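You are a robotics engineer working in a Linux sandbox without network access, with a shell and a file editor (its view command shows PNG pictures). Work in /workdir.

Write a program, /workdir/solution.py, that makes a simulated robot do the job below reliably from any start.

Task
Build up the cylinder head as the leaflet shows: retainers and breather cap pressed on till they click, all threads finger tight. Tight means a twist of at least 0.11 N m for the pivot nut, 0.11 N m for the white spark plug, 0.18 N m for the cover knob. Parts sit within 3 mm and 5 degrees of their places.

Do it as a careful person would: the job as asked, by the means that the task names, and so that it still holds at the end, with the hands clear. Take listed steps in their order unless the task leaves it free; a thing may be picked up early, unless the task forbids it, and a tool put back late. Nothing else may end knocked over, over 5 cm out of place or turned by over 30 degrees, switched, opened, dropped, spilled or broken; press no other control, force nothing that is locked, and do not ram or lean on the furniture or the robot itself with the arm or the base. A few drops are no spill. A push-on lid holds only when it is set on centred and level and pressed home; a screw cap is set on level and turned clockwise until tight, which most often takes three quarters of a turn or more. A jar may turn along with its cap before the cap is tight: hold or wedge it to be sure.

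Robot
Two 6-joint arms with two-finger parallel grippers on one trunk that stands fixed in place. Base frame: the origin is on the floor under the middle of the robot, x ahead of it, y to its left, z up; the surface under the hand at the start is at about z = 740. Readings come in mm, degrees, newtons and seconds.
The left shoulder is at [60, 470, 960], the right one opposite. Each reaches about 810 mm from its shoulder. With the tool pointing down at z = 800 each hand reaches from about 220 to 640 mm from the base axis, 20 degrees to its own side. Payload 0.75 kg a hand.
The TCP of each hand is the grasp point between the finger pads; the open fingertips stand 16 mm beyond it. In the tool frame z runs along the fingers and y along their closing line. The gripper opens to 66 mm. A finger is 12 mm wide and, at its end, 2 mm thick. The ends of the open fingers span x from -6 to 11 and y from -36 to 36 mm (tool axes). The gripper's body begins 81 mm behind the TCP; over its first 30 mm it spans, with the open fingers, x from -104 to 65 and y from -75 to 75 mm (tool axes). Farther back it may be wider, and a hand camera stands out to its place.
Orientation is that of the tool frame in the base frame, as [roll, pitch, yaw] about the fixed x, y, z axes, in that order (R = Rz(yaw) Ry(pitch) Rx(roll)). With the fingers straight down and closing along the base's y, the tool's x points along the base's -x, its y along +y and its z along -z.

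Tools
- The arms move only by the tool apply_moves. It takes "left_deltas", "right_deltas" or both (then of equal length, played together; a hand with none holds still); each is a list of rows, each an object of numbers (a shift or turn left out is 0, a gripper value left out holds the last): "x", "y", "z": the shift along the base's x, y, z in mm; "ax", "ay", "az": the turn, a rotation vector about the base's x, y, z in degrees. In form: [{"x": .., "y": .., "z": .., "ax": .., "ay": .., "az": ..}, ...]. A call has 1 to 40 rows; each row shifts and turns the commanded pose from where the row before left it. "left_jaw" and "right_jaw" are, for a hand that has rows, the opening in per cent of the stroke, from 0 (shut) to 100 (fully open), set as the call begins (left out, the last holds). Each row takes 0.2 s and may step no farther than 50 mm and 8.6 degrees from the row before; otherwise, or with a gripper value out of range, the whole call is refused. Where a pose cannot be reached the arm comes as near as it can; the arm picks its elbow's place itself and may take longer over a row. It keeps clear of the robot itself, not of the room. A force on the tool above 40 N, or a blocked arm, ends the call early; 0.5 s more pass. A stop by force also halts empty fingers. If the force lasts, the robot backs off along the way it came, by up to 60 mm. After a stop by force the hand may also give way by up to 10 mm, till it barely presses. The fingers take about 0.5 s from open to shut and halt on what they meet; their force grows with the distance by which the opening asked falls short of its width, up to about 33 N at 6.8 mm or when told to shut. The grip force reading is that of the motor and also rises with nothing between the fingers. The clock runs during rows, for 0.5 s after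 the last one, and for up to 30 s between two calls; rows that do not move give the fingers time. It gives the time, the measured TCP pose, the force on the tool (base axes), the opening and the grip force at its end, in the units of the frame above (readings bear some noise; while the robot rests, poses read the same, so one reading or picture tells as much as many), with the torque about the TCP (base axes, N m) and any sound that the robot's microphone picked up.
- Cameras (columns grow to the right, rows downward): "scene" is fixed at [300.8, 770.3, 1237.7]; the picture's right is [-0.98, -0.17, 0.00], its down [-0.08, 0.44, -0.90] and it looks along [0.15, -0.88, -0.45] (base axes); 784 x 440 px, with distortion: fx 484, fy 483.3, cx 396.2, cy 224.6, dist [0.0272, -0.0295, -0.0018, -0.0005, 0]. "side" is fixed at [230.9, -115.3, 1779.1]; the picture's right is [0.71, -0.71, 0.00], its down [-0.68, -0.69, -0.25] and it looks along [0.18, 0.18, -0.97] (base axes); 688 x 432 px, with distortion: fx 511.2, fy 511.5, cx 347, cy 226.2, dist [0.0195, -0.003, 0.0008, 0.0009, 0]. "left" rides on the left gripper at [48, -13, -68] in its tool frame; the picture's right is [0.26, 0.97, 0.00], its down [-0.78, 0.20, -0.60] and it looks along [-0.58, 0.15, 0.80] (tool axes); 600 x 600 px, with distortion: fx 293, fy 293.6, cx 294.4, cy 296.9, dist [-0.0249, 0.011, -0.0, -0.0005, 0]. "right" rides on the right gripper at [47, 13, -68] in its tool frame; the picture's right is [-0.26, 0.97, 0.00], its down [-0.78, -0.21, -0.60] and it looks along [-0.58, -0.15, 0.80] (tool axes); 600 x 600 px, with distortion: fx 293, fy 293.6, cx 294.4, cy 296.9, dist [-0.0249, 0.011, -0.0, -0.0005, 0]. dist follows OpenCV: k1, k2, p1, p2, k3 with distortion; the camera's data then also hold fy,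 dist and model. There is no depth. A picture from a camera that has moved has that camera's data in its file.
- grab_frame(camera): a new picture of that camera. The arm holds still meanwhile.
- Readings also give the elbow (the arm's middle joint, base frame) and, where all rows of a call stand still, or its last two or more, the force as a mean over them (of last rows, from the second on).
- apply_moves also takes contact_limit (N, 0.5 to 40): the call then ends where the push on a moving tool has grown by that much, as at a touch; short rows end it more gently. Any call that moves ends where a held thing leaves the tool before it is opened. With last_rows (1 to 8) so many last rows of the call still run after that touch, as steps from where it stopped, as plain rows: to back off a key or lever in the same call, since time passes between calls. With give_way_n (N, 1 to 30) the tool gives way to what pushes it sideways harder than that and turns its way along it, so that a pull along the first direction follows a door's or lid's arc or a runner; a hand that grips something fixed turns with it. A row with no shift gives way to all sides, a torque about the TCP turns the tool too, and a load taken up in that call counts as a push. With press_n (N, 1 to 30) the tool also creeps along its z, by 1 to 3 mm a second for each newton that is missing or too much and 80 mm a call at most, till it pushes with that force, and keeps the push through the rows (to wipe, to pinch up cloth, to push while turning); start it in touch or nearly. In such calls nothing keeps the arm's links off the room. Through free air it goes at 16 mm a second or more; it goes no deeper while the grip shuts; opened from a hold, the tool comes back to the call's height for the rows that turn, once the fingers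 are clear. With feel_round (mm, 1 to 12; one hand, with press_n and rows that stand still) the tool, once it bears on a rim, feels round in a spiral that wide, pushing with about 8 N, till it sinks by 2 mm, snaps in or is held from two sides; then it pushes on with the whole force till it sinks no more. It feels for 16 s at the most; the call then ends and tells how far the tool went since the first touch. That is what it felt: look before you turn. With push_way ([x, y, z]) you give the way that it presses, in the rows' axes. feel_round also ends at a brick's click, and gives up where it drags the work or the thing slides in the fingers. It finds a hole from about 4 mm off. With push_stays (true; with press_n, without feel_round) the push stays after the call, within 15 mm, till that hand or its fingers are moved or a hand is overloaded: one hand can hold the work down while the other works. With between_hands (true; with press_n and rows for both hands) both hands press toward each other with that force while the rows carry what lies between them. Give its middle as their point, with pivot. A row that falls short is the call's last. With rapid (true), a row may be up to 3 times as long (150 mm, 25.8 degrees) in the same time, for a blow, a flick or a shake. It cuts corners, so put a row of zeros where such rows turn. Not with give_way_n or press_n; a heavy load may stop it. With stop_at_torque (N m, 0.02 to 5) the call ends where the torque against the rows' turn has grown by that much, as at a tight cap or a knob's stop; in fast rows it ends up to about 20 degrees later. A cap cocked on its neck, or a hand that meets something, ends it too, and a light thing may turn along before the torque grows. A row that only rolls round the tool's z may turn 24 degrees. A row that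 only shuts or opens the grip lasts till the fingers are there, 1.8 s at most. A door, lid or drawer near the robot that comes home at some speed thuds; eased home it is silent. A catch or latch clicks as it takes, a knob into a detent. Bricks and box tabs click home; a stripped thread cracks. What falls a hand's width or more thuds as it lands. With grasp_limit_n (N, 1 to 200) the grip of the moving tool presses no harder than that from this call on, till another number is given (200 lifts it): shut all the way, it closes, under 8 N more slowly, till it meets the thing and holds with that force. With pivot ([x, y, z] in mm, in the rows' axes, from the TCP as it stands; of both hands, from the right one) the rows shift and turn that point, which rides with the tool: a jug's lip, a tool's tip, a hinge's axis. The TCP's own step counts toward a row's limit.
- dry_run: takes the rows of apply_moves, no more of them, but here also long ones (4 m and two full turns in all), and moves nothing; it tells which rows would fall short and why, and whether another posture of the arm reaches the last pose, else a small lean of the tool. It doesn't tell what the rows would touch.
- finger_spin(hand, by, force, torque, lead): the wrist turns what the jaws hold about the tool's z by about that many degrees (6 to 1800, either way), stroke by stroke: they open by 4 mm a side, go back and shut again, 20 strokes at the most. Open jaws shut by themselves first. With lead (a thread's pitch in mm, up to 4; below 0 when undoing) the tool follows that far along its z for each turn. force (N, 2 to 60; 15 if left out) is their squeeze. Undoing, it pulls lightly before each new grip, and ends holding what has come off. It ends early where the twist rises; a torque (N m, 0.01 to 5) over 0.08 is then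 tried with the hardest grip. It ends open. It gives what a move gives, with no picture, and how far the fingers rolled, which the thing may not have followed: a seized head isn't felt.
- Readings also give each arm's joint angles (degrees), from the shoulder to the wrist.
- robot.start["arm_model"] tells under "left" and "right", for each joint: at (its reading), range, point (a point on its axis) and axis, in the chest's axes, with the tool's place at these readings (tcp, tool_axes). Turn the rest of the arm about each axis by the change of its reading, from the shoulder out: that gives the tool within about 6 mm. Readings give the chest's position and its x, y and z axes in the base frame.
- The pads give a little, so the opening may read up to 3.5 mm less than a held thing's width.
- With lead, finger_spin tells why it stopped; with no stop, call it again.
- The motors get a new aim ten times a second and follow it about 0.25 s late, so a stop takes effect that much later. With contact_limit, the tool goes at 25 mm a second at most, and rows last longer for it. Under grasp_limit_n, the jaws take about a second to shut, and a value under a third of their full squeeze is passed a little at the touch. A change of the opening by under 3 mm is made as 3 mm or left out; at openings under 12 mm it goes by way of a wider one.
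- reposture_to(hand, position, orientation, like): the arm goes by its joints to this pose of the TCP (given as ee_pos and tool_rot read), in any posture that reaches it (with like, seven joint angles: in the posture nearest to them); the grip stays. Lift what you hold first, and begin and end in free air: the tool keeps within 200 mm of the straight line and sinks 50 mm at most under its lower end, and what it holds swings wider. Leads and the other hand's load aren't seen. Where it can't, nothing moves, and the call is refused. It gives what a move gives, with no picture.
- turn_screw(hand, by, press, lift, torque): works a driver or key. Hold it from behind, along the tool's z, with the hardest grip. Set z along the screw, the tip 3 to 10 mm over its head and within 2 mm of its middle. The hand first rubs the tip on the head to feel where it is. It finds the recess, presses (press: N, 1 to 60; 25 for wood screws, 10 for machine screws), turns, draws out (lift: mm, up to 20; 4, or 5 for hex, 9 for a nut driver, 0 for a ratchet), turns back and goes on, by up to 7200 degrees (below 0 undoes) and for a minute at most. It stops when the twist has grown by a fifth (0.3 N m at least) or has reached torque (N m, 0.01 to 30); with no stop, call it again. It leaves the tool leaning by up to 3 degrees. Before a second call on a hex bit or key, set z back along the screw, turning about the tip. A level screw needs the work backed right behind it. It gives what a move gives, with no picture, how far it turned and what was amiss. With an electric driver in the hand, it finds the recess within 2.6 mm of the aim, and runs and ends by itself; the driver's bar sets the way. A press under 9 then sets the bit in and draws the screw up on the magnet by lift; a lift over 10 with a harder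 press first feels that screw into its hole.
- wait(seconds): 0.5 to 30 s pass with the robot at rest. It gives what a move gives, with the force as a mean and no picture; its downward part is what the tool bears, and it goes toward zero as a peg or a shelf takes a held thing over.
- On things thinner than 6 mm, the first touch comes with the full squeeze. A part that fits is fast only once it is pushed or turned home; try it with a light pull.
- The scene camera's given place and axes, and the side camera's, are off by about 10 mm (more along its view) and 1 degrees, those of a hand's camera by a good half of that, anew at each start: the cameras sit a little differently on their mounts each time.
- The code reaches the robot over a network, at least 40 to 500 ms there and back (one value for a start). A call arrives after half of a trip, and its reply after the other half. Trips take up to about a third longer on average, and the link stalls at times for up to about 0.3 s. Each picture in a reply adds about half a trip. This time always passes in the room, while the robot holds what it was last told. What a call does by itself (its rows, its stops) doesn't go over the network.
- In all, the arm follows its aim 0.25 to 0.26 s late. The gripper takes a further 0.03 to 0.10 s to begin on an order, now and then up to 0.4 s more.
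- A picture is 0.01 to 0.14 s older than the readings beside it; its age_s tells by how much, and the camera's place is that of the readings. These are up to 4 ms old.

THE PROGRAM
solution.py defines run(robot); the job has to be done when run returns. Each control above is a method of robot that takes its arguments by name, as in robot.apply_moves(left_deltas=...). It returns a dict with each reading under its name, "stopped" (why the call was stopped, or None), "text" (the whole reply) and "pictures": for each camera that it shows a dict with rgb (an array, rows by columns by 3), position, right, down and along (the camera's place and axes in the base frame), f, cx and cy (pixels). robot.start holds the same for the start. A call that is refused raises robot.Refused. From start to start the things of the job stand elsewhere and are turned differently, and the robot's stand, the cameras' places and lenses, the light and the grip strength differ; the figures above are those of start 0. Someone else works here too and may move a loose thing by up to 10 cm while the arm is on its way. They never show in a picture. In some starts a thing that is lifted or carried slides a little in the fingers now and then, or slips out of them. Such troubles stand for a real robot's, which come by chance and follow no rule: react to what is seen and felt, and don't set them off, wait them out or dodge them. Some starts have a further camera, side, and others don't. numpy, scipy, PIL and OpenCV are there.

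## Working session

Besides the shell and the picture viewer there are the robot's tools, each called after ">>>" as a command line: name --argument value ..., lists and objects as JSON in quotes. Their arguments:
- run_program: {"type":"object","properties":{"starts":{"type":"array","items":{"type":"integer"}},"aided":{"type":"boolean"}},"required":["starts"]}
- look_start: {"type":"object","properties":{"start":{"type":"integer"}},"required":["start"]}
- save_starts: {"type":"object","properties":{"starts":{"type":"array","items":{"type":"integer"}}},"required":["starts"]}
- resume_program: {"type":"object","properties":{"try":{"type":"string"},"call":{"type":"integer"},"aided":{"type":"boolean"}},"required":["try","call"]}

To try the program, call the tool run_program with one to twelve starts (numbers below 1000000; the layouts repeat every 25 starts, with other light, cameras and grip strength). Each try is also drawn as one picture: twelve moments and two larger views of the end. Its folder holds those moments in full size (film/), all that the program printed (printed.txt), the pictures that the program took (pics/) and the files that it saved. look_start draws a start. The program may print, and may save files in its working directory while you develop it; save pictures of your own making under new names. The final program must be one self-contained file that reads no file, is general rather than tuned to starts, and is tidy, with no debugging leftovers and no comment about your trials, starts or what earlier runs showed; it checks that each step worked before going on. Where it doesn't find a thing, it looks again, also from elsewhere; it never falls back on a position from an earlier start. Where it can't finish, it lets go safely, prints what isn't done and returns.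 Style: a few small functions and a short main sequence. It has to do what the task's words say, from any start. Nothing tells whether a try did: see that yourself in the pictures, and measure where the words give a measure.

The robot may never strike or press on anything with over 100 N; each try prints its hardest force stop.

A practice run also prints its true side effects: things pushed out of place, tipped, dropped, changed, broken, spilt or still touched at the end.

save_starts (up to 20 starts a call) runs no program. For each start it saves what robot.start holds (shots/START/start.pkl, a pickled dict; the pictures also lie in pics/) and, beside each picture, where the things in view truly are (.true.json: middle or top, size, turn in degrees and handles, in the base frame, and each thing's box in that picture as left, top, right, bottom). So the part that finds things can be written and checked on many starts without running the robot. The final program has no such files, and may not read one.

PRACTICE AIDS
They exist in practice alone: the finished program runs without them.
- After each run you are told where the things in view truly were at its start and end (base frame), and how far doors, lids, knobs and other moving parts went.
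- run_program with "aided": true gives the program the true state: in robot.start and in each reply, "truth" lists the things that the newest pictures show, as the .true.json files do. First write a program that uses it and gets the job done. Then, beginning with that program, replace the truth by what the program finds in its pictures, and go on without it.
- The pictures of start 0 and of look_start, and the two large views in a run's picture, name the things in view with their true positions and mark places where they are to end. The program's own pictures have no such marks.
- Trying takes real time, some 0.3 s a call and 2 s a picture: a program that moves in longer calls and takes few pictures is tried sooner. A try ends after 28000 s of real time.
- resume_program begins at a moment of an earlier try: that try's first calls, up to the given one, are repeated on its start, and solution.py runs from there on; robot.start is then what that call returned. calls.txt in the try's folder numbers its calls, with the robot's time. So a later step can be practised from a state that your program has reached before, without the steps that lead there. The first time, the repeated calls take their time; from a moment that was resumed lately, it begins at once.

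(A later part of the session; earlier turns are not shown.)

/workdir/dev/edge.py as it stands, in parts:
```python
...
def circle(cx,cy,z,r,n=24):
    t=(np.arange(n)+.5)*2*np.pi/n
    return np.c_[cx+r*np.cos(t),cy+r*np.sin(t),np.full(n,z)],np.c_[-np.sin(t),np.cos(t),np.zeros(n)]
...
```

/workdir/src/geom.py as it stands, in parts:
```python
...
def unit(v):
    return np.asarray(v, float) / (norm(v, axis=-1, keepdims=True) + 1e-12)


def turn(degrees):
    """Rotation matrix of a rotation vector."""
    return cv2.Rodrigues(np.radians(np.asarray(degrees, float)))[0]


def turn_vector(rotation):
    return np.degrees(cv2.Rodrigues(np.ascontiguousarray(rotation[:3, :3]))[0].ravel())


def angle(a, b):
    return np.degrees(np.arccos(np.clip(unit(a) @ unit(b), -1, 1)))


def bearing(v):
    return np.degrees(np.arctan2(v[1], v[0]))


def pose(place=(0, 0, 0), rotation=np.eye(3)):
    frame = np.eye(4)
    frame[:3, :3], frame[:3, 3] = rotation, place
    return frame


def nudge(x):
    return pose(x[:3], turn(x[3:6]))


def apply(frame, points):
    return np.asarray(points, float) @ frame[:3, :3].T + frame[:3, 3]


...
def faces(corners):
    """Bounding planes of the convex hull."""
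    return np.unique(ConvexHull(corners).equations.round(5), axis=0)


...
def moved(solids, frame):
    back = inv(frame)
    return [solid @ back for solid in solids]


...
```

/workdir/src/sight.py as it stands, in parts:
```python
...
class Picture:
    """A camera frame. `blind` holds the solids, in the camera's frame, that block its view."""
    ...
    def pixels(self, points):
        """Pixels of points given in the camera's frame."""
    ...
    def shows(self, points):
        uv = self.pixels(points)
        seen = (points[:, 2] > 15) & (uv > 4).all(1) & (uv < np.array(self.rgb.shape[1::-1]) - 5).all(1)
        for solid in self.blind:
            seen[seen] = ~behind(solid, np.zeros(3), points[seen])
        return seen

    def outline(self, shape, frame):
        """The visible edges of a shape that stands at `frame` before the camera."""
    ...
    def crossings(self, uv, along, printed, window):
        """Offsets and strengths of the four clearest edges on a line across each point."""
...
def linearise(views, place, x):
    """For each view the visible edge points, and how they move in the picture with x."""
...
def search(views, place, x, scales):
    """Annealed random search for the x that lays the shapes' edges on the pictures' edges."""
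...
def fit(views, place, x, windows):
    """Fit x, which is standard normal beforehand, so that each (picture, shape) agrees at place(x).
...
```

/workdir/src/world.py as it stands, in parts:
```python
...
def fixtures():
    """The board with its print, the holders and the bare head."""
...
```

View /workdir/v/a.png

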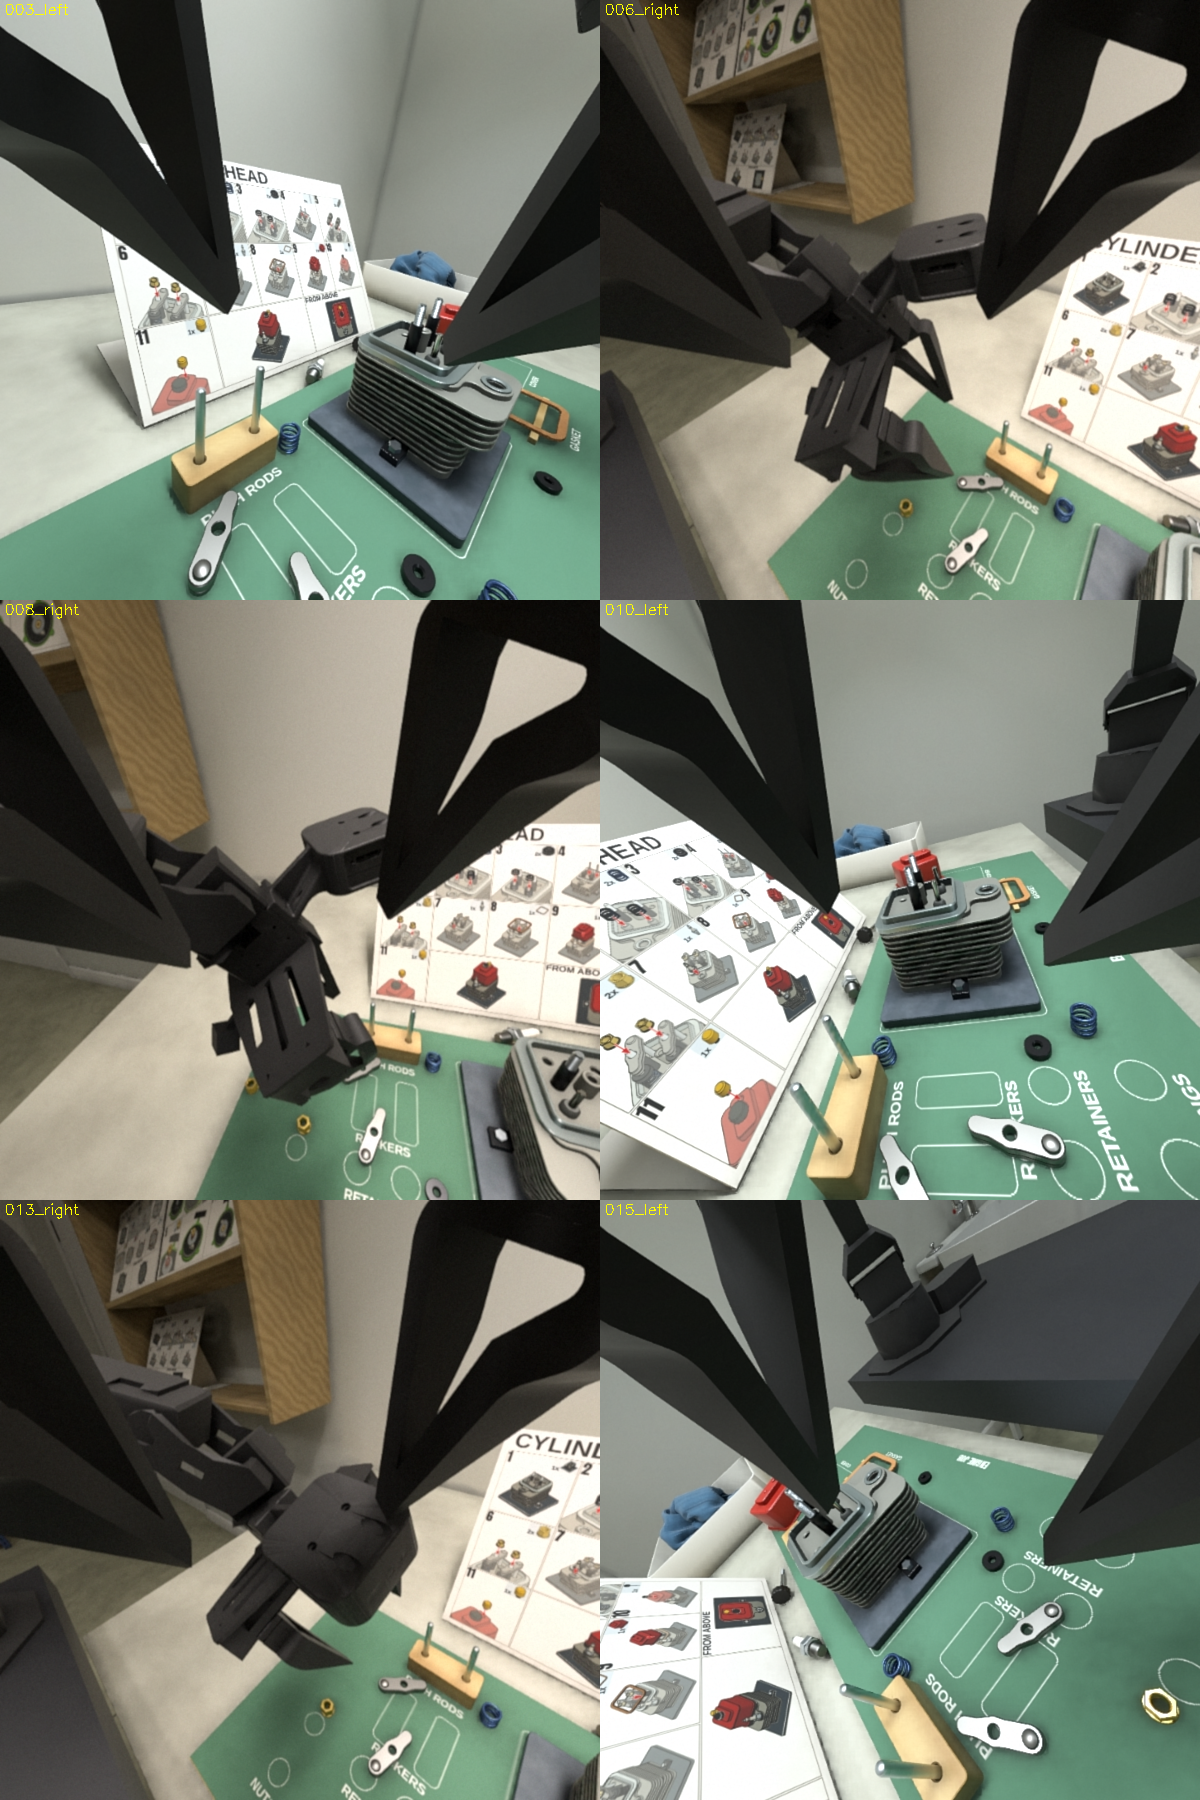

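```bash
cd /workdir/src; cat > kin.py <<'E'
from world import *

# ---------------------------------------------------------------- the arms' build

UPPER, FORE, HAND, BEND = 305.86, 300.0, 199.7, 11.236
LIMITS = np.array([(-170, 170), (-100, 66), (16, 170), (-165, 165), (-100, 121), (-170, 170)])
DOWN = np.diag([-1.0, 1, -1])
STROKE = 66.0
FINGER = np.array([(0.2, 0, 14), (8.5, 0, 14), (0.2, 2, 14), (8.5, 2, 14),
                   (-40, 0, -45), (25, 0, -45), (-40, 22, -45), (25, 22, -45),
                   (-45, -12, -75), (25, -12, -75), (-45, 25, -75), (25, 25, -75)])


def forward(q):
    """The tool's pose, from the shoulder, at these joint angles."""
    waist = turn(q[0] * Z)
    fore = waist @ turn((q[1] + q[2]) * Y)
    tool = fore @ turn(q[3] * Z) @ turn(q[4] * Y) @ turn(q[5] * Z)
    return pose(UPPER * waist @ turn((q[1] + BEND) * Y) @ Z + FORE * fore @ Z + HAND * tool @ Z, tool)


def inverse(tool, near):
    """Joint angles for a pose from the shoulder, the wrist most like `near`; None beyond reach."""
    wrist = tool[:3, 3] - HAND * tool[:3, 2]
    cosine = (wrist @ wrist - UPPER ** 2 - FORE ** 2) / (2 * UPPER * FORE)
    if abs(cosine) > 1:
        return None
    elbow = np.arccos(cosine)
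    lean = np.degrees(np.arctan2(FORE * np.sin(elbow), UPPER + FORE * cosine))
    q = [bearing(wrist), angle(wrist, Z) - lean - BEND, np.degrees(elbow) + BEND]
    m = (turn(q[0] * Z) @ turn((q[1] + q[2]) * Y)).T @ tool[:3, :3]
    ways = [np.r_[q, bearing(s * m[:2, 2]), s * angle(m[:, 2], Z), bearing((-s * m[2, 0], s * m[2, 1]))]
            for s in (1, -1)]
    return min(ways, key=lambda way: np.abs(way - near)[3:5].sum())


def fingers(corners, gap):
    return [(corners + gap / 2 * Y) * (1, s, 1) for s in (1, -1)]


class Calibration:
    """Kalman filter of what one arm's readings leave out.

    State: the work's place and turn (4), the camera's seat (6), steady (6) and passing (6) joint errors.
    """

    PRIOR = np.r_[25, 25, 3, 3, 6, 6, 6, 1, 1, 1, 1.5, 1, 1, 3, 2.5, 4, np.zeros(6)]
    PLAY = np.array([0.1, 0.12, 0.12, 0.25, 0.25, 0.3])

    def __init__(self, work, mount):
        self.work, self.mount, self.q = work, mount, None
        self.state, self.spread = np.zeros(22), np.diag(self.PRIOR ** 2)

    def base(self, state=None):
        """The shoulder's pose in the work frame."""
        s = self.state if state is None else state
        return inv(self.work @ pose(s[:3], turn(s[3] * Z)))

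    def offset(self, state=None):
        s = self.state if state is None else state
        return s[10:16] + s[16:]

    def tool(self, q, state=None):
        return self.base(state) @ forward(q + self.offset(state))

    def seat(self, state=None):
        return self.mount @ nudge((self.state if state is None else state)[4:10])

    def travel(self, q):
        """The passing errors fade as the joints move."""
        way = 1e3 if self.q is None else np.abs(q - self.q) + 0.1 * np.abs(q - self.q).max()
        keep = np.r_[np.ones(16), np.exp(-(way + 0.3) / 12) * np.ones(6)]
        self.q, self.state = q, self.state * keep
        self.spread = keep[:, None] * self.spread * keep + np.diag((1 - keep ** 2) * np.r_[np.zeros(16), self.PLAY] ** 2)

    def learn(self, picture, shape, frame_of, least=0.55):
        """Correct the state from a shape that stands at frame_of(state) before the camera."""
        root = np.linalg.cholesky(self.spread + 1e-9 * np.eye(22))
        views, x = [(picture, shape)], np.zeros(22)

        def place(x):
            return [frame_of(self.state + root @ x)]

        found = list(linearise(views, place, x))
        if not found or len(found[0][1]) < 40:
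            return 0
        doubt = np.median(norm(found[0][4], axis=(1, 2)))
        if doubt > 3:
            x = search(views, place, x, np.geomspace(doubt, 3, 12))
        x, information, share = fit(views, place, x, (7, 5, 3, 2))
        self.debug = doubt, x @ x, len(found[0][1])
        if share > least:
            self.state, self.spread = self.state + root @ x, root @ inv(information) @ root.T
        return share
E
cd /workdir; cat > tools/replay.py <<'E'
import sys,glob,pickle,json,time; sys.path.insert(0,'/workdir/src')
from kin import *
np.set_printoptions(suppress=True,linewidth=200,precision=2)
MOUNT=pickle.load(open('/workdir/v/mount.pkl','rb'))
def load(f):
    c=json.load(open(f[:-4]+'.json'));c['rgb']=cv2.imread(f)[:,:,::-1].copy();return Picture(c)
def draw(pic,shape,frame,im=None,sc=1,col=(255,0,255)):
    if im is None: im=cv2.resize(pic.rgb[:,:,::-1],None,fx=sc,fy=sc,interpolation=cv2.INTER_CUBIC)
    for u,v in pic.outline(shape,frame)[1]: cv2.circle(im,(int(((u+.5)*sc-.5)*16),int(((v+.5)*sc-.5)*16)),12,col,-1,cv2.LINE_AA,4)
    return im
def shoulder(h): return np.array([60,470 if h=='left' else -470,960.])
FIX=fixtures()
if __name__=='__main__':
  out={}
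  for d in sorted(glob.glob('runs/005_*')):
    L=pickle.load(open(d+'/log.pkl','rb'));H=pickle.load(open(d+'/info.pkl','rb'))[0];G=[e for e in L if e['name']=='grab_frame']
    fs=[f for f in sorted(glob.glob(d+'/pics/*.png')) if '000_' not in f]
    for h in('left','right'):
        cal=Calibration(pose(H+[15,-20,750]-shoulder(h)),MOUNT[h]);o=[];D=[];t=time.time()
        for f,e in zip(fs,G):
            if h not in f[-10:]: continue
            pic=load(f);q=inverse(pose(-shoulder(h))@pic.pose@inv(MOUNT[h]),np.array([0,0,0,0,90,0]));gap=e['last'][h+'_finger_gap']
            cal.travel(q);pic.blind=moved([faces(c) for c in fingers(FINGER,gap)],inv(cal.seat()))
            s=cal.learn(pic,FIX,lambda s:inv(cal.tool(q,s)@cal.seat(s)));o.append(f'{s:.2f}/{cal.debug[0]:.0f}/{cal.debug[1]:.0f}');D.append((f,gap,q,s))
        print(d[9:],h[0],' '.join(o));print('      ',cal.state[:16].round(1),np.sqrt(np.diag(cal.spread))[4:10],round(time.time()-t));out[d,h]=cal.state,cal.spread,D
  pickle.dump(out,open('v/handeye.pkl','wb'))
E
python tools/replay.py
```

```text
start1 l 0.90/58/2 0.89/21/1 0.98/9/1 0.94/4/0 0.92/6/3 0.84/4/5 0.97/5/0 0.93/3/0 0.93/4/1
       [-12.5  22.8  -2.2   0.2   1.9   3.7   4.6   0.1   0.7   0.5  -0.3   0.2  -0.1   1.7   0.3   1.7] [0.9  0.85 0.96 0.11 0.58 0.78] 6
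start1 r 0.83/46/2 0.78/11/1 0.84/10/1 0.82/3/0 0.90/5/3 0.87/3/4 0.74/4/0 0.88/3/1 0.86/3/1 0.90/4/2 0.86/5/4 0.92/4/1 0.85/5/3 0.94/3/2
       [-7.1 14.1  1.3 -0.7 -3.1  0.3  0.  -0.  -1.2 -0.4 -0.5  0.6 -0.7 -1.4  0.3  3.7] [0.88 0.54 0.59 0.09 0.58 0.77] 8
start13 l 0.95/56/4 0.97/21/3 0.94/8/1 0.95/3/0 0.88/5/1 0.84/4/4 0.87/4/0 0.88/1/0 0.87/2/2 0.87/1/0 0.88/1/0 0.93/5/2 0.86/5/2 0.94/3/1
       [-13.4  24.9   0.2   0.4   1.   -2.2 -12.6  -0.6   0.3   0.1  -0.3   0.2  -0.3   2.4   0.6  -1.6] [1.03 0.69 0.53 0.11 0.57 0.76] 8
start13 r 0.88/47/1 0.80/12/1 0.90/9/1 0.85/3/0 0.79/5/5 0.81/3/4 0.74/4/1 0.89/3/1 0.86/3/1 0.90/4/1 0.86/5/17 0.89/3/1
       [-4.9 15.  -0.8 -0.7 -3.5 -0.2 -3.5 -0.5 -0.4 -0.2 -0.6  0.6 -0.7 -0.8 -0.2 -0.7] [0.94 0.6  0.56 0.09 0.58 0.77] 8
start21 l 0.94/57/2 0.95/20/1 0.95/8/0 0.98/3/0 0.86/6/4 0.84/4/5 0.84/1/1 0.94/3/1 0.92/3/1 0.90/4/0 0.86/5/1
       [-12.3  18.7  -0.1  -0.   -1.    4.5  -1.3  -0.1  -0.4   0.1   0.1  -0.    0.1  -0.6  -1.1   4.6] [0.91 0.68 0.64 0.1  0.58 0.77] 7
start21 r 0.82/46/2 0.78/11/2 0.93/10/0 0.89/3/0 0.79/5/2 0.78/3/20 0.81/4/1 0.89/3/2 0.87/3/1 0.92/4/2 0.94/5/3 0.93/4/2 0.87/5/4 0.92/3/2
       [ 1.8 10.6  2.5 -1.4 -5.4  3.8  1.5 -0.5 -0.3 -0.1 -0.9  0.7 -1.1 -2.1 -0.4  0.1] [0.83 0.5  0.58 0.08 0.58 0.77] 8
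start3 l 0.94/56/2 0.97/21/1 0.99/9/1 0.99/3/0 0.91/6/1 0.90/5/0 0.91/4/16 0.90/2/2 0.91/1/3 0.89/5/2 0.93/5/1 0.95/4/0 0.91/5/2 0.95/3/2
       [-9.8 20.1 -1.  -0.1 -1.7 -1.2 10.3 -0.3 -0.1 -0.1 -0.2  0.2 -0.3  0.4 -1.4  0.7] [0.81 0.52 0.48 0.09 0.58 0.77] 8
start3 r 0.90/47/2 0.84/12/0 0.92/9/2 0.82/3/0 0.74/6/1 0.79/4/5 0.67/4/0 0.92/3/1 0.90/3/2 0.95/5/2 0.90/5/3
       [ 1.2 13.5 -1.7 -1.3  2.7 -1.3 -2.5 -0.8  0.1  0.  -0.   0.5 -0.6 -2.9 -0.8  1.7] [0.97 0.59 0.66 0.1  0.58 0.77] 7
start30 l 0.95/58/3 0.98/19/2 0.95/7/1 0.96/4/0 0.88/6/3 0.80/4/23 0.98/4/2 0.93/3/1 0.93/4/6
       [-9.3  9.4 -7.5 -0.6  2.  -2.1 -8.1  0.2  0.2  0.  -0.3  0.8 -0.6 -2.6 -3.9 -1.5] [1.05 0.79 0.92 0.11 0.58 0.77] 7
start30 r 0.84/46/3 0.82/12/1 0.94/10/1 0.83/3/0 0.83/5/2 0.84/3/15 0.77/4/1 0.91/3/3 0.86/3/1 0.91/4/4 0.93/5/2 0.94/4/2 0.88/5/6 0.94/3/1
       [-6.1  6.8  2.4 -1.6 -1.7 -1.1  5.9 -0.3 -0.4 -0.6 -0.4  0.4 -0.6 -3.7  0.8 -3.1] [0.85 0.52 0.58 0.09 0.58 0.77] 8
start7 l 0.93/57/3 0.92/21/3 0.91/8/0 0.95/4/0 0.80/5/1 0.80/4/3 0.81/1/0 0.92/3/0 0.92/4/0 0.88/6/5
       [ -9.8  23.6  -0.4   0.4   0.4   0.7 -10.6  -0.3  -0.   -0.2  -0.2   0.7  -1.1   2.    1.3  -3.3] [1.02 0.8  0.71 0.11 0.58 0.77] 6
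start7 r 0.90/46/1 0.84/11/3 0.90/9/1 0.91/3/0 0.83/5/3 0.85/3/7 0.89/4/1 0.90/3/6 0.89/3/1 0.91/4/6 0.90/4/7 0.89/4/3 0.79/5/5 0.89/3/4
       [-4.3 17.   1.6 -0.4 -1.2 -4.4 -6.8  0.1  0.4  0.  -0.2  0.7 -0.8 -1.1 -1.  -2.9] [1.   0.52 0.58 0.08 0.57 0.77] 7
```

```bash
cd /workdir
cat > /tmp/t.py <<'E'
import sys; sys.path.insert(0,'/workdir/tools')
from replay import *
out=pickle.load(open('v/handeye.pkl','rb'))
for k,v in out.items(): print(k,[(f[-13:-4],g) for f,g,q,s in v[2]]) if 'start3' in k[0] and '30' not in k[0] else 0
ims=[]
for h in('left','right'):
  D=out['runs/005_start3',h][2];seen=set()
  for f,g,q,s in D:
    if round(g/5) in seen or len(seen)>2: continue
    seen.add(round(g/5));im=cv2.imread(f)[::-1,::-1];im=(255*(im/255.)**.45).astype(np.uint8);ims.append(im[:450])
cv2.imwrite('v/a.png',np.vstack([np.hstack(ims[:3]),np.hstack(ims[3:6])]))
E
python /tmp/t.py
```

```text
('runs/005_start3', 'left') [('/005_left', 66.0), ('/007_left', 43.0), ('/010_left', 17.1), ('/012_left', 65.9), ('/015_left', 29.9), ('/017_left', 65.9), ('/019_left', 65.9), ('/021_left', 65.9), ('/024_left', 65.9), ('/026_left', 65.9), ('/029_left', 65.9), ('/031_left', 65.9), ('/033_left', 65.9), ('/036_left', 65.9)]
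('runs/005_start3', 'right') [('040_right', 66.0), ('042_right', 43.0), ('045_right', 17.1), ('047_right', 65.9), ('050_right', 29.9), ('052_right', 65.9), ('054_right', 65.9), ('057_right', 65.9), ('059_right', 65.9), ('062_right', 65.9), ('064_right', 65.9)]
```

View /workdir/v/a.png

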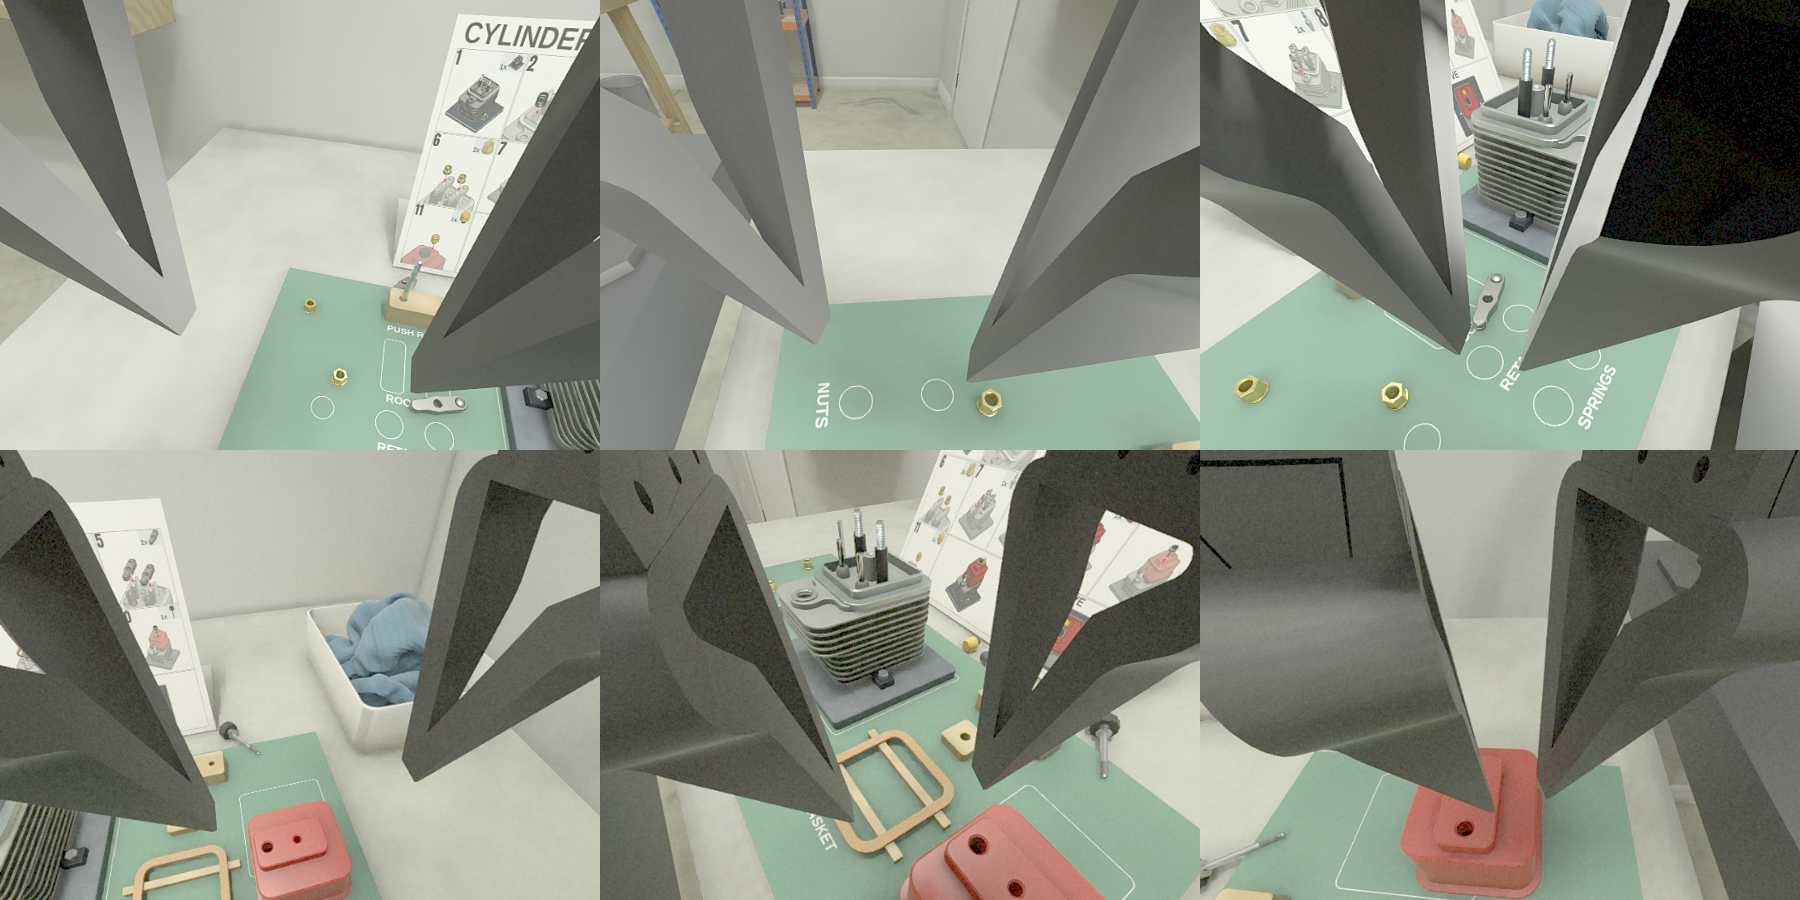

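```bash
cd /workdir; cat > tools/fingfit.py <<'E'
import sys; sys.path.insert(0,'/workdir/tools')
from replay import *
out=pickle.load(open('v/handeye.pkl','rb'));keys=list(out)
p=np.array([0.2,-.6,11, 8.5,0,13.7, 8.5,1, -18.9,2, 17,0, 17.6,11.4])
def lines(p,gap):
    a,b,b2,c,d,e=p[:3],p[3:6],np.r_[p[6:8],p[5]],np.r_[p[8:10],-20],np.r_[p[10:12],-20],np.r_[p[12:14],-20]
    P=[];D=[];G=[]
    for s in(1,-1):
        for g,(u,v,n,t0,t1) in enumerate(((a,c,24,.04,1),(b,d,16,.1,.8),(b2,e,20,.04,.8),(a,b,8,.12,.88))):
            t=np.linspace(t0,t1,n)[:,None];P.append((u+(v-u)*t+gap/2*Y)*(1,s,1));D.append(np.tile(unit(v-u)*(1,s,1),(n,1)));G+=[g]*n
    return np.vstack(P),np.vstack(D),np.array(G)
pics={k:[(load(f),g) for f,g,q,s in out[k][2]] for k in keys}
m={k:out[k][0][4:10].copy() for k in keys};N=len(p)
for W in(25,18,12,8,6,4,3,2,2):
    sig=max(.7,.3*W);rows=[]
    for i,k in enumerate(keys):
        n66=sum(g>60 for _,g in pics[k])
        for pic,gap in pics[k]:
            def uvs(p,x): return pic.pixels(apply(inv(MOUNT[k[1]]@nudge(x)),lines(p,gap)[0]))
            P,D,G=lines(p,gap);F=inv(MOUNT[k[1]]@nudge(m[k]));uv=uvs(p,m[k]);al=unit(pic.pixels(apply(F,P+.1*D))-uv);n=al@[[0,-1],[1,0]]
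            eye=inv(F)[:3,3];outside=np.sign(P[:,1])*eye[1]>gap/2
            ok=pic.shows(apply(F,P))&((G!=1)|(W<5)|outside)&(gap>25)
            if not ok.any(): continue
            J=np.zeros((len(P),N+6*len(keys)))
            for j in range(N): J[:,j]=((uvs(p+1e-3*np.eye(N)[j],m[k])-uv)*n).sum(1)/1e-3
            for j in range(6): J[:,N+6*i+j]=((uvs(p,m[k]+1e-3*np.eye(6)[j])-uv)*n).sum(1)/1e-3
            off,st=pic.crossings(uv[ok],al[ok],np.zeros(ok.sum(),bool),W);rows.append((J[ok],off,st,G[ok],np.full(ok.sum(),1/n66*2 if gap>60 else 1.)))
    J,off,st,G,ww=[np.concatenate(a) for a in zip(*rows)];x=np.zeros(J.shape[1]);H0=np.eye(len(x))*.05;g0=np.zeros(len(x))
    for i,k in enumerate(keys):
        s=slice(N+6*i,N+6*i+6);H0[s,s]=inv(out[k][1][4:10,4:10]);g0[s]=H0[s,s]@(out[k][0][4:10]-m[k])
    for it in range(8):
        e=off-(J@x)[:,None];w=st*np.exp(-.5*(e/sig)**2);w=w/(w.sum(1,keepdims=True)+.1);gain=J.T*ww/(2*sig)**2
        x+=np.linalg.solve(gain*w.sum(1)@J+H0,gain@(w*e).sum(1)+g0-H0@x)
    p=p+x[:N]
    for i,k in enumerate(keys): m[k]=m[k]+x[N+6*i:N+6*i+6]
    print(W,p,[(round((w.sum(1)>.4)[G==g].mean(),2).item(),round(np.sqrt((w*e*e)[G==g].sum()/w[G==g].sum()),2).item()) for g in range(4)])
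for k in keys: print(k[0][9:],k[1],m[k],m[k]-out[k][0][4:10])
pickle.dump((p,m),open('v/fing.pkl','wb'))
ims=[]
for k in (keys[6],keys[7]):
    for pic,gap in pics[k][:3]:
        im=(255*(cv2.resize(pic.rgb[:,:,::-1],None,fx=2,fy=2)/255.)**.5).astype(np.uint8)
        for u,v in pic.pixels(apply(inv(MOUNT[k[1]]@nudge(m[k])),lines(p,gap)[0])): cv2.circle(im,(int((u*2+.5)*16),int((v*2+.5)*16)),20,(255,0,255),-1,cv2.LINE_AA,4)
        ims.append(im[400:850,270:930][::-1,::-1])
cv2.imwrite('v/a.png',np.vstack([np.hstack(ims[:3]),np.hstack(ims[3:6])]))
E
time python tools/fingfit.py
```

```text
25 [ -0.54  -0.2   15.61   8.57  -0.55  14.7    7.63   4.78 -16.39   4.73  16.99   0.27  16.16  15.8 ] [(1.0, 4.73), (1.0, 5.52), (1.0, 4.37), (1.0, 4.15)]
18 [ -1.38  -0.18  15.44   8.47  -0.16  14.88   7.12   5.38 -15.67   4.18  16.99   0.47  16.16  15.7 ] [(1.0, 2.95), (1.0, 3.92), (1.0, 2.9), (1.0, 2.78)]
12 [ -1.35  -0.17  14.95   8.64  -0.08  14.94   7.56   3.95 -14.44   3.59  16.99   0.49  15.82  16.3 ] [(1.0, 1.56), (1.0, 2.47), (1.0, 1.67), (1.0, 1.61)]
8 [ -1.28  -0.17  14.73   8.93   0.02  15.03   7.98   2.69 -13.9    3.38  16.99   0.4   15.51  16.88] [(0.99, 0.86), (1.0, 1.59), (1.0, 0.92), (1.0, 0.9)]
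6 [ -1.28  -0.15  14.71   9.11   0.05  15.06   8.15   2.18 -13.83   3.37  16.99   0.4   15.35  17.23] [(0.99, 0.56), (1.0, 1.21), (1.0, 0.6), (0.99, 0.6)]
4 [ -1.36  -0.09  14.75   9.52  -0.2   14.36   8.41   2.17 -13.74   3.35  15.12   2.77  15.33  17.24] [(0.99, 0.36), (0.76, 1.11), (0.99, 0.36), (0.99, 0.38)]
3 [ -1.33  -0.1   14.71   8.75  -0.09  14.6    8.33   2.12 -13.8    3.38  14.9    3.79  15.28  17.36] [(0.99, 0.3), (0.69, 0.6), (0.99, 0.27), (0.98, 0.28)]
2 [ -1.32  -0.1   14.68   8.44   0.03  14.95   8.28   1.9  -13.83   3.4   15.02   3.86  15.29  17.31] [(0.98, 0.27), (0.69, 0.34), (0.98, 0.23), (0.98, 0.26)]
2 [ -1.32  -0.1   14.68   8.43   0.04  14.99   8.28   1.9  -13.83   3.4   15.03   3.85  15.3   17.28] [(0.98, 0.27), (0.69, 0.32), (0.98, 0.24), (0.98, 0.26)]
start1 left [1.97 4.94 3.04 0.13 0.73 0.52] [ 0.12  1.29 -1.54  0.02  0.04 -0.01]
start1 right [-3.37 -0.39  0.58 -0.04 -0.74 -0.85] [-0.28 -0.71  0.57  0.    0.42 -0.46]
start13 left [  0.57  -1.93 -12.34  -0.6    0.37  -0.04] [-0.44  0.24  0.26 -0.01  0.05 -0.11]
start13 right [-3.27 -0.53 -3.26 -0.54 -0.61  0.09] [ 0.22 -0.37  0.21  0.01 -0.22  0.3 ]
start21 left [-1.56  4.41 -1.63 -0.13 -0.23 -0.07] [-0.56 -0.06 -0.35  0.01  0.13 -0.13]
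start21 right [-4.89  2.99  1.61 -0.41 -0.31  0.08] [ 0.46 -0.84  0.15  0.05 -0.05  0.16]
start3 left [-1.86 -0.06  9.2  -0.3  -0.34  0.1 ] [-0.16  1.17 -1.13  0.01 -0.19  0.23]
start3 right [ 2.91 -0.72 -3.54 -0.8   0.    0.07] [ 0.16  0.61 -1.05  0.   -0.05  0.05]
start30 left [  0.8    0.16 -10.83   0.2    0.59  -0.45] [-1.24  2.31 -2.76 -0.03  0.38 -0.49]
start30 right [-1.23 -1.76  6.48 -0.24 -0.46 -0.46] [ 0.49 -0.66  0.55  0.02 -0.06  0.17]
start7 left [  0.22   0.99 -10.28  -0.33   0.06  -0.27] [-0.19  0.32  0.29 -0.02  0.07 -0.03]
start7 right [-0.95 -5.57 -5.15  0.1   0.49  0.02] [ 0.3  -1.15  1.68 -0.02  0.1  -0.02]
real	0m10.795s
user	0m11.759s
sys	0m0.821s
```

View /workdir/v/a.png

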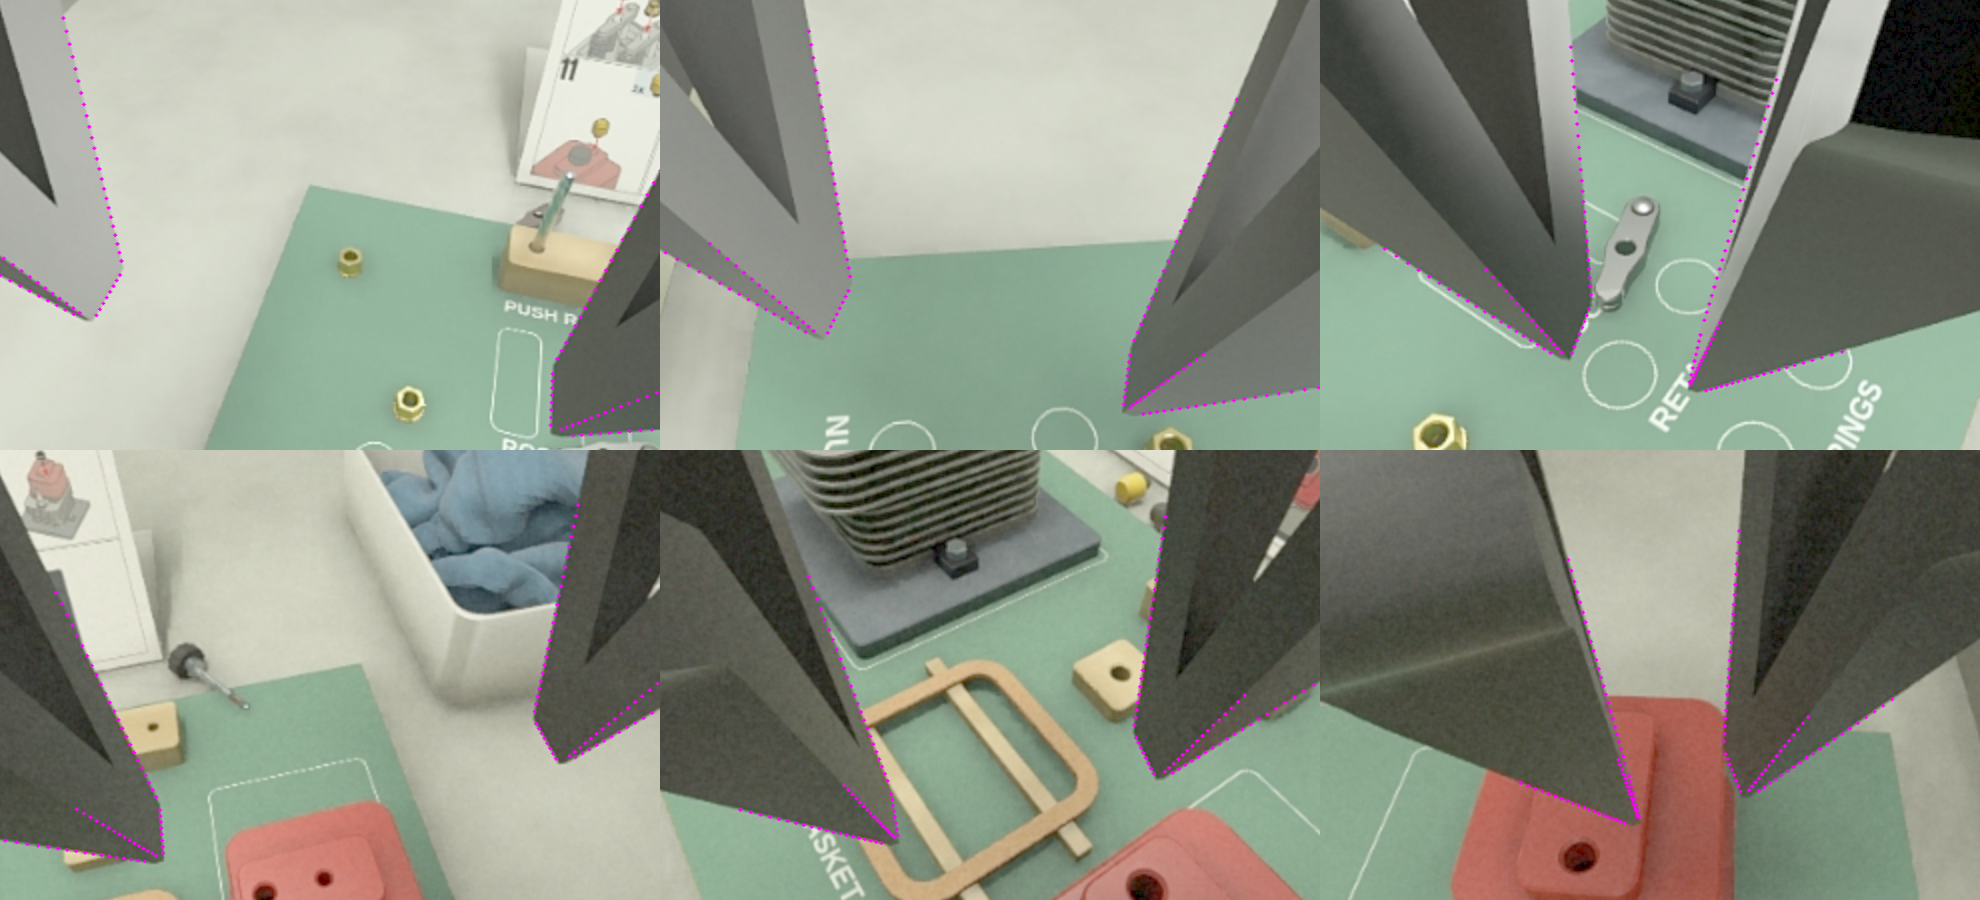

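```bash
cd /workdir
cd src; python - <<'E'
s=open('kin.py').read()
a=s.index('FINGER = ');b=s.index('\n\ndef forward')
s=s[:a]+'''FINGER_TIP = np.array([(-1.32, -0.1, 14.7), (8.43, 0.04, 15), (8.28, 1.9, 15), (-1.3, 1.9, 14.7)])
FINGER_ROOT = np.array([(-13.83, 3.4, -20), (15.03, 3.85, -20), (15.3, 17.28, -20), (-13.8, 17.3, -20)])
MOUNTS = {"left": pose((47.41, -12.63, -67.19), turn((-28.52, -21.94, 86.21))),
          "right": pose((47.46, 12.62, -67.22), turn((-28.52, -21.94, 86.21)))}
'''+s[b:]
s=s.replace('''def fingers(corners, gap):
    return [(corners + gap / 2 * Y) * (1, s, 1) for s in (1, -1)]
''','''def fingers(gap, length=1.0, margin=0.0):
    """Corners of both fingers; `length` 1 reaches 35 mm back from the tips."""
    corners = np.vstack([FINGER_TIP, FINGER_TIP + length * (FINGER_ROOT - FINGER_TIP)])
    corners = corners + margin * np.array([(-1, -1, 1), (1, -1, 1), (1, 1, 1), (-1, 1, 1)] * 2)
    return [(corners + gap / 2 * Y) * (1, s, 1) for s in (1, -1)]
''')
a=s.index('MOUNTS = ');b=s.index('\n\ndef forward');s=s[:a]+s[b:]
open('kin.py','w').write(s)
E
cat > /workdir/dev/rec.py <<'E'
import pickle,time
class Rec:
    """Wraps the robot and logs every call."""
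    def __init__(s,robot): s._r=robot;s.start=robot.start;s.Refused=robot.Refused;s.log=[];s.truth=robot.start.get('truth')
    def __getattr__(s,name):
        f=getattr(s._r,name)
        def call(**k):
            t=time.time();r=f(**k)
            s.log.append(dict(name=name,args=k,real=time.time()-t,reply={a:b for a,b in r.items() if a!='pictures'}));return r
        return call
    def note(s,**k): s.log.append(dict(name='note',**k))
    def save(s): pickle.dump(s.log,open('log.pkl','wb'))
E
cat > /workdir/solution.py <<'E'
import sys; sys.path[:0]=['/workdir/src','/workdir/dev']
from kin import *
from rec import Rec
from scipy.spatial.transform import Rotation
S=np.array([60,-470,960.]);h='right'
def read(r): return inverse(pose(np.array(r[h+'_ee_pos'])-S,Rotation.from_euler('xyz',r[h+'_tool_rot'],degrees=True).as_matrix()),np.array([0,0,0,0,90,0]))
class A:
    def __init__(s,r): s.r=r;s.cmd=read(r.start);s.q=s.cmd.copy()
    def run(s,path,tag):
        rows=[]
        for q in path:
            a,b=forward(s.cmd),forward(q);n=int(max(1,np.ceil(max(norm((a-b)[:3,3])/30,np.abs(q-s.cmd).max()/5))))
            for k in range(n):
                a,b=forward(s.cmd+(q-s.cmd)*k/n),forward(s.cmd+(q-s.cmd)*(k+1)/n)
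                rows.append(dict(zip(('x','y','z','ax','ay','az'),map(float,np.r_[(b-a)[:3,3],turn_vector(b@inv(a))]))))
            s.cmd=q.copy()
        Q=[read(s.r.apply_moves(right_deltas=rows))]
        for w in(.5,1.5): Q.append(read(s.r.wait(seconds=w)))
        s.r.note(tag=tag,path=path,q0=s.q,Q=Q);s.q=Q[-1]
def run(robot):
    r=Rec(robot);a=A(r);rng=np.random.default_rng(1);slack=np.array([.45,.65,.5,.2,.15,.15])
    r.apply_moves(left_deltas=[dict(y=30)]*8)
    for k in range(14):
        q=inverse(pose(np.array([rng.uniform(300,440),rng.uniform(-330,-120),rng.uniform(940,990) if k%2 else rng.uniform(960,1000)])-S,turn(rng.uniform(0,60)*Z)@turn(-rng.uniform(0,15)*Y)@DOWN),a.q)
        a.run([q],'far');sag=np.array([0,-.3,-.6,0,0,0])
        for i in range(4):
            t=a.q+rng.normal(size=6)*[.25,.25,.25,.5,.5,.5];d=np.sign(t-a.q)
            if k%2: a.run([t+sag+d*slack],('hold',t))
            else: a.run([t+sag+d*slack]*3+[t+sag],('relax',t))
    r.save()
E
```

```text
(no output)
```

>>> run_program --starts '[11,3,30]'

```text
start 11: the program ran to its end; ended at 336 s after 211 calls; force stops 0; side effects: none; picture: runs/008_start11/film.png
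truly, at the start (base frame, mm): valve spring middle [299.0, -95.0, 761.0], turned -171.0 degrees; push rod middle [485.0, -50.0, 797.0], turned -90.0 degrees; rocker arm middle [372.0, -14.0, 757.0], turned 74.0 degrees; valve spring middle [473.0, -83.0, 761.0], turned 131.0 degrees; push rod middle [485.0, 0.0, 797.0], turned -90.0 degrees; rocker arm middle [443.0, 9.0, 757.0], turned 38.0 degrees; cork gasket middle [330.0, -365.0, 760.0], turned -90.0 degrees; rocker cover middle [474.0, -520.0, 783.0], turned 115.0 degrees; spring retainer middle [340.0, -79.0, 754.0], turned 22.0 degrees; pivot nut middle [387.0, 147.0, 757.0], turned 45.0 degrees; spring retainer middle [287.0, -249.0, 754.0], turned -178.0 degrees; pivot nut middle [362.0, 66.0, 757.0], turned 84.0 degrees; white spark plug middle [550.0, -207.0, 750.0], turned 48.0 degrees; cover knob middle [550.0, -351.0, 749.0], turned 15.0 degrees; breather cap middle [426.0, -408.0, 759.0], turned -53.0 degrees; cylinder head middle [405.0, -200.0, 824.0], turned -90.0 degrees
truly, at the end (base frame, mm): valve spring middle [299.0, -95.0, 761.0], turned -171.0 degrees; push rod middle [485.0, -50.0, 797.0], turned -90.0 degrees; rocker arm middle [372.0, -14.0, 757.0], turned 74.0 degrees; valve spring middle [473.0, -83.0, 761.0], turned 131.0 degrees; push rod middle [485.0, 0.0, 797.0], turned -90.0 degrees; rocker arm middle [443.0, 9.0, 757.0], turned 38.0 degrees; cork gasket middle [330.0, -365.0, 760.0], turned -90.0 degrees; rocker cover middle [474.0, -520.0, 783.0], turned 115.0 degrees; spring retainer middle [340.0, -79.0, 754.0], turned 22.0 degrees; pivot nut middle [387.0, 147.0, 757.0], turned 45.0 degrees; spring retainer middle [287.0, -249.0, 754.0], turned -178.0 degrees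; pivot nut middle [362.0, 66.0, 757.0], turned 84.0 degrees; white spark plug middle [550.0, -207.0, 750.0], turned 48.0 degrees; cover knob middle [550.0, -351.0, 749.0], turned 15.0 degrees; breather cap middle [426.0, -408.0, 759.0], turned -53.0 degrees; cylinder head middle [405.0, -200.0, 824.0], turned -90.0 degrees

start 3: the program ran to its end; ended at 312 s after 211 calls; force stops 0; side effects: none; picture: runs/008_start3/film.png
truly, at the start (base frame, mm): valve spring middle [290.0, 207.0, 761.0], turned 69.0 degrees; push rod middle [485.0, 250.0, 797.0], turned -90.0 degrees; rocker arm middle [533.0, 294.0, 756.0], turned -118.0 degrees; valve spring middle [275.0, 22.0, 761.0], turned -178.0 degrees; push rod middle [485.0, 300.0, 797.0], turned -90.0 degrees; rocker arm middle [370.0, 252.0, 757.0], turned -163.0 degrees; cork gasket middle [330.0, -65.0, 760.0], turned -90.0 degrees; rocker cover middle [338.0, -186.0, 783.0], turned 1.0 degrees; spring retainer middle [258.0, 97.0, 754.0], turned 1.0 degrees; pivot nut middle [375.0, 358.0, 757.0], turned 21.0 degrees; spring retainer middle [452.0, 244.0, 754.0], turned -170.0 degrees; pivot nut middle [462.0, 412.0, 757.0], turned 70.0 degrees; white spark plug middle [541.0, -4.0, 751.0], turned -5.0 degrees; cover knob middle [536.0, -147.0, 753.0], turned -127.0 degrees; breather cap middle [553.0, 64.0, 749.0], turned -2.0 degrees; cylinder head middle [405.0, 100.0, 824.0], turned -90.0 degrees
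truly, at the end (base frame, mm): valve spring middle [290.0, 207.0, 761.0], turned 69.0 degrees; push rod middle [485.0, 250.0, 797.0], turned -90.0 degrees; rocker arm middle [533.0, 294.0, 756.0], turned -118.0 degrees; valve spring middle [275.0, 22.0, 761.0], turned -178.0 degrees; push rod middle [485.0, 300.0, 797.0], turned -90.0 degrees; rocker arm middle [370.0, 252.0, 757.0], turned -163.0 degrees; cork gasket middle [330.0, -65.0, 760.0], turned -90.0 degrees; rocker cover middle [338.0, -186.0, 783.0], turned 1.0 degrees; spring retainer middle [258.0, 97.0, 754.0], turned 1.0 degrees; pivot nut middle [375.0, 358.0, 757.0], turned 21.0 degrees; spring retainer middle [452.0, 244.0, 754.0], turned -170.0 degrees; pivot nut middle [462.0, 412.0, 757.0], turned 70.0 degrees; white spark plug middle [541.0, -4.0, 751.0], turned -5.0 degrees; cover knob middle [536.0, -147.0, 753.0], turned -127.0 degrees; breather cap middle [553.0, 64.0, 749.0], turned -2.0 degrees; cylinder head middle [405.0, 100.0, 824.0], turned -90.0 degrees

start 30: the program ran to its end; ended at 338 s after 211 calls; force stops 0; side effects: none; picture: runs/008_start30/film.png
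truly, at the start (base frame, mm): valve spring middle [294.0, -51.0, 761.0], turned -25.0 degrees; push rod middle [535.0, 0.0, 797.0], turned -90.0 degrees; rocker arm middle [408.0, -35.0, 757.0], turned -64.0 degrees; valve spring middle [407.0, 13.0, 761.0], turned 41.0 degrees; push rod middle [535.0, 50.0, 797.0], turned -90.0 degrees; rocker arm middle [503.0, 31.0, 757.0], turned -169.0 degrees; cork gasket middle [380.0, -315.0, 760.0], turned -90.0 degrees; rocker cover middle [486.0, -468.0, 783.0], turned -97.0 degrees; spring retainer middle [294.0, -180.0, 754.0], turned -38.0 degrees; pivot nut middle [418.0, 123.0, 757.0], turned -176.0 degrees; spring retainer middle [370.0, 69.0, 754.0], turned 6.0 degrees; pivot nut middle [403.0, 156.0, 757.0], turned 140.0 degrees; white spark plug middle [608.0, -311.0, 750.0], turned -25.0 degrees; cover knob middle [570.0, -155.0, 753.0], turned 123.0 degrees; breather cap middle [499.0, -318.0, 759.0], turned 45.0 degrees; cylinder head middle [455.0, -150.0, 824.0], turned -90.0 degrees
truly, at the end (base frame, mm): valve spring middle [294.0, -51.0, 761.0], turned -25.0 degrees; push rod middle [535.0, 0.0, 797.0], turned -90.0 degrees; rocker arm middle [408.0, -35.0, 757.0], turned -64.0 degrees; valve spring middle [407.0, 13.0, 761.0], turned 41.0 degrees; push rod middle [535.0, 50.0, 797.0], turned -90.0 degrees; rocker arm middle [503.0, 31.0, 757.0], turned -169.0 degrees; cork gasket middle [380.0, -315.0, 760.0], turned -90.0 degrees; rocker cover middle [486.0, -468.0, 783.0], turned -97.0 degrees; spring retainer middle [294.0, -180.0, 754.0], turned -38.0 degrees; pivot nut middle [418.0, 123.0, 757.0], turned -176.0 degrees; spring retainer middle [370.0, 69.0, 754.0], turned 6.0 degrees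; pivot nut middle [403.0, 156.0, 757.0], turned 140.0 degrees; white spark plug middle [608.0, -311.0, 750.0], turned -25.0 degrees; cover knob middle [570.0, -155.0, 753.0], turned 123.0 degrees; breather cap middle [499.0, -318.0, 759.0], turned 45.0 degrees; cylinder head middle [455.0, -150.0, 824.0], turned -90.0 degrees
```

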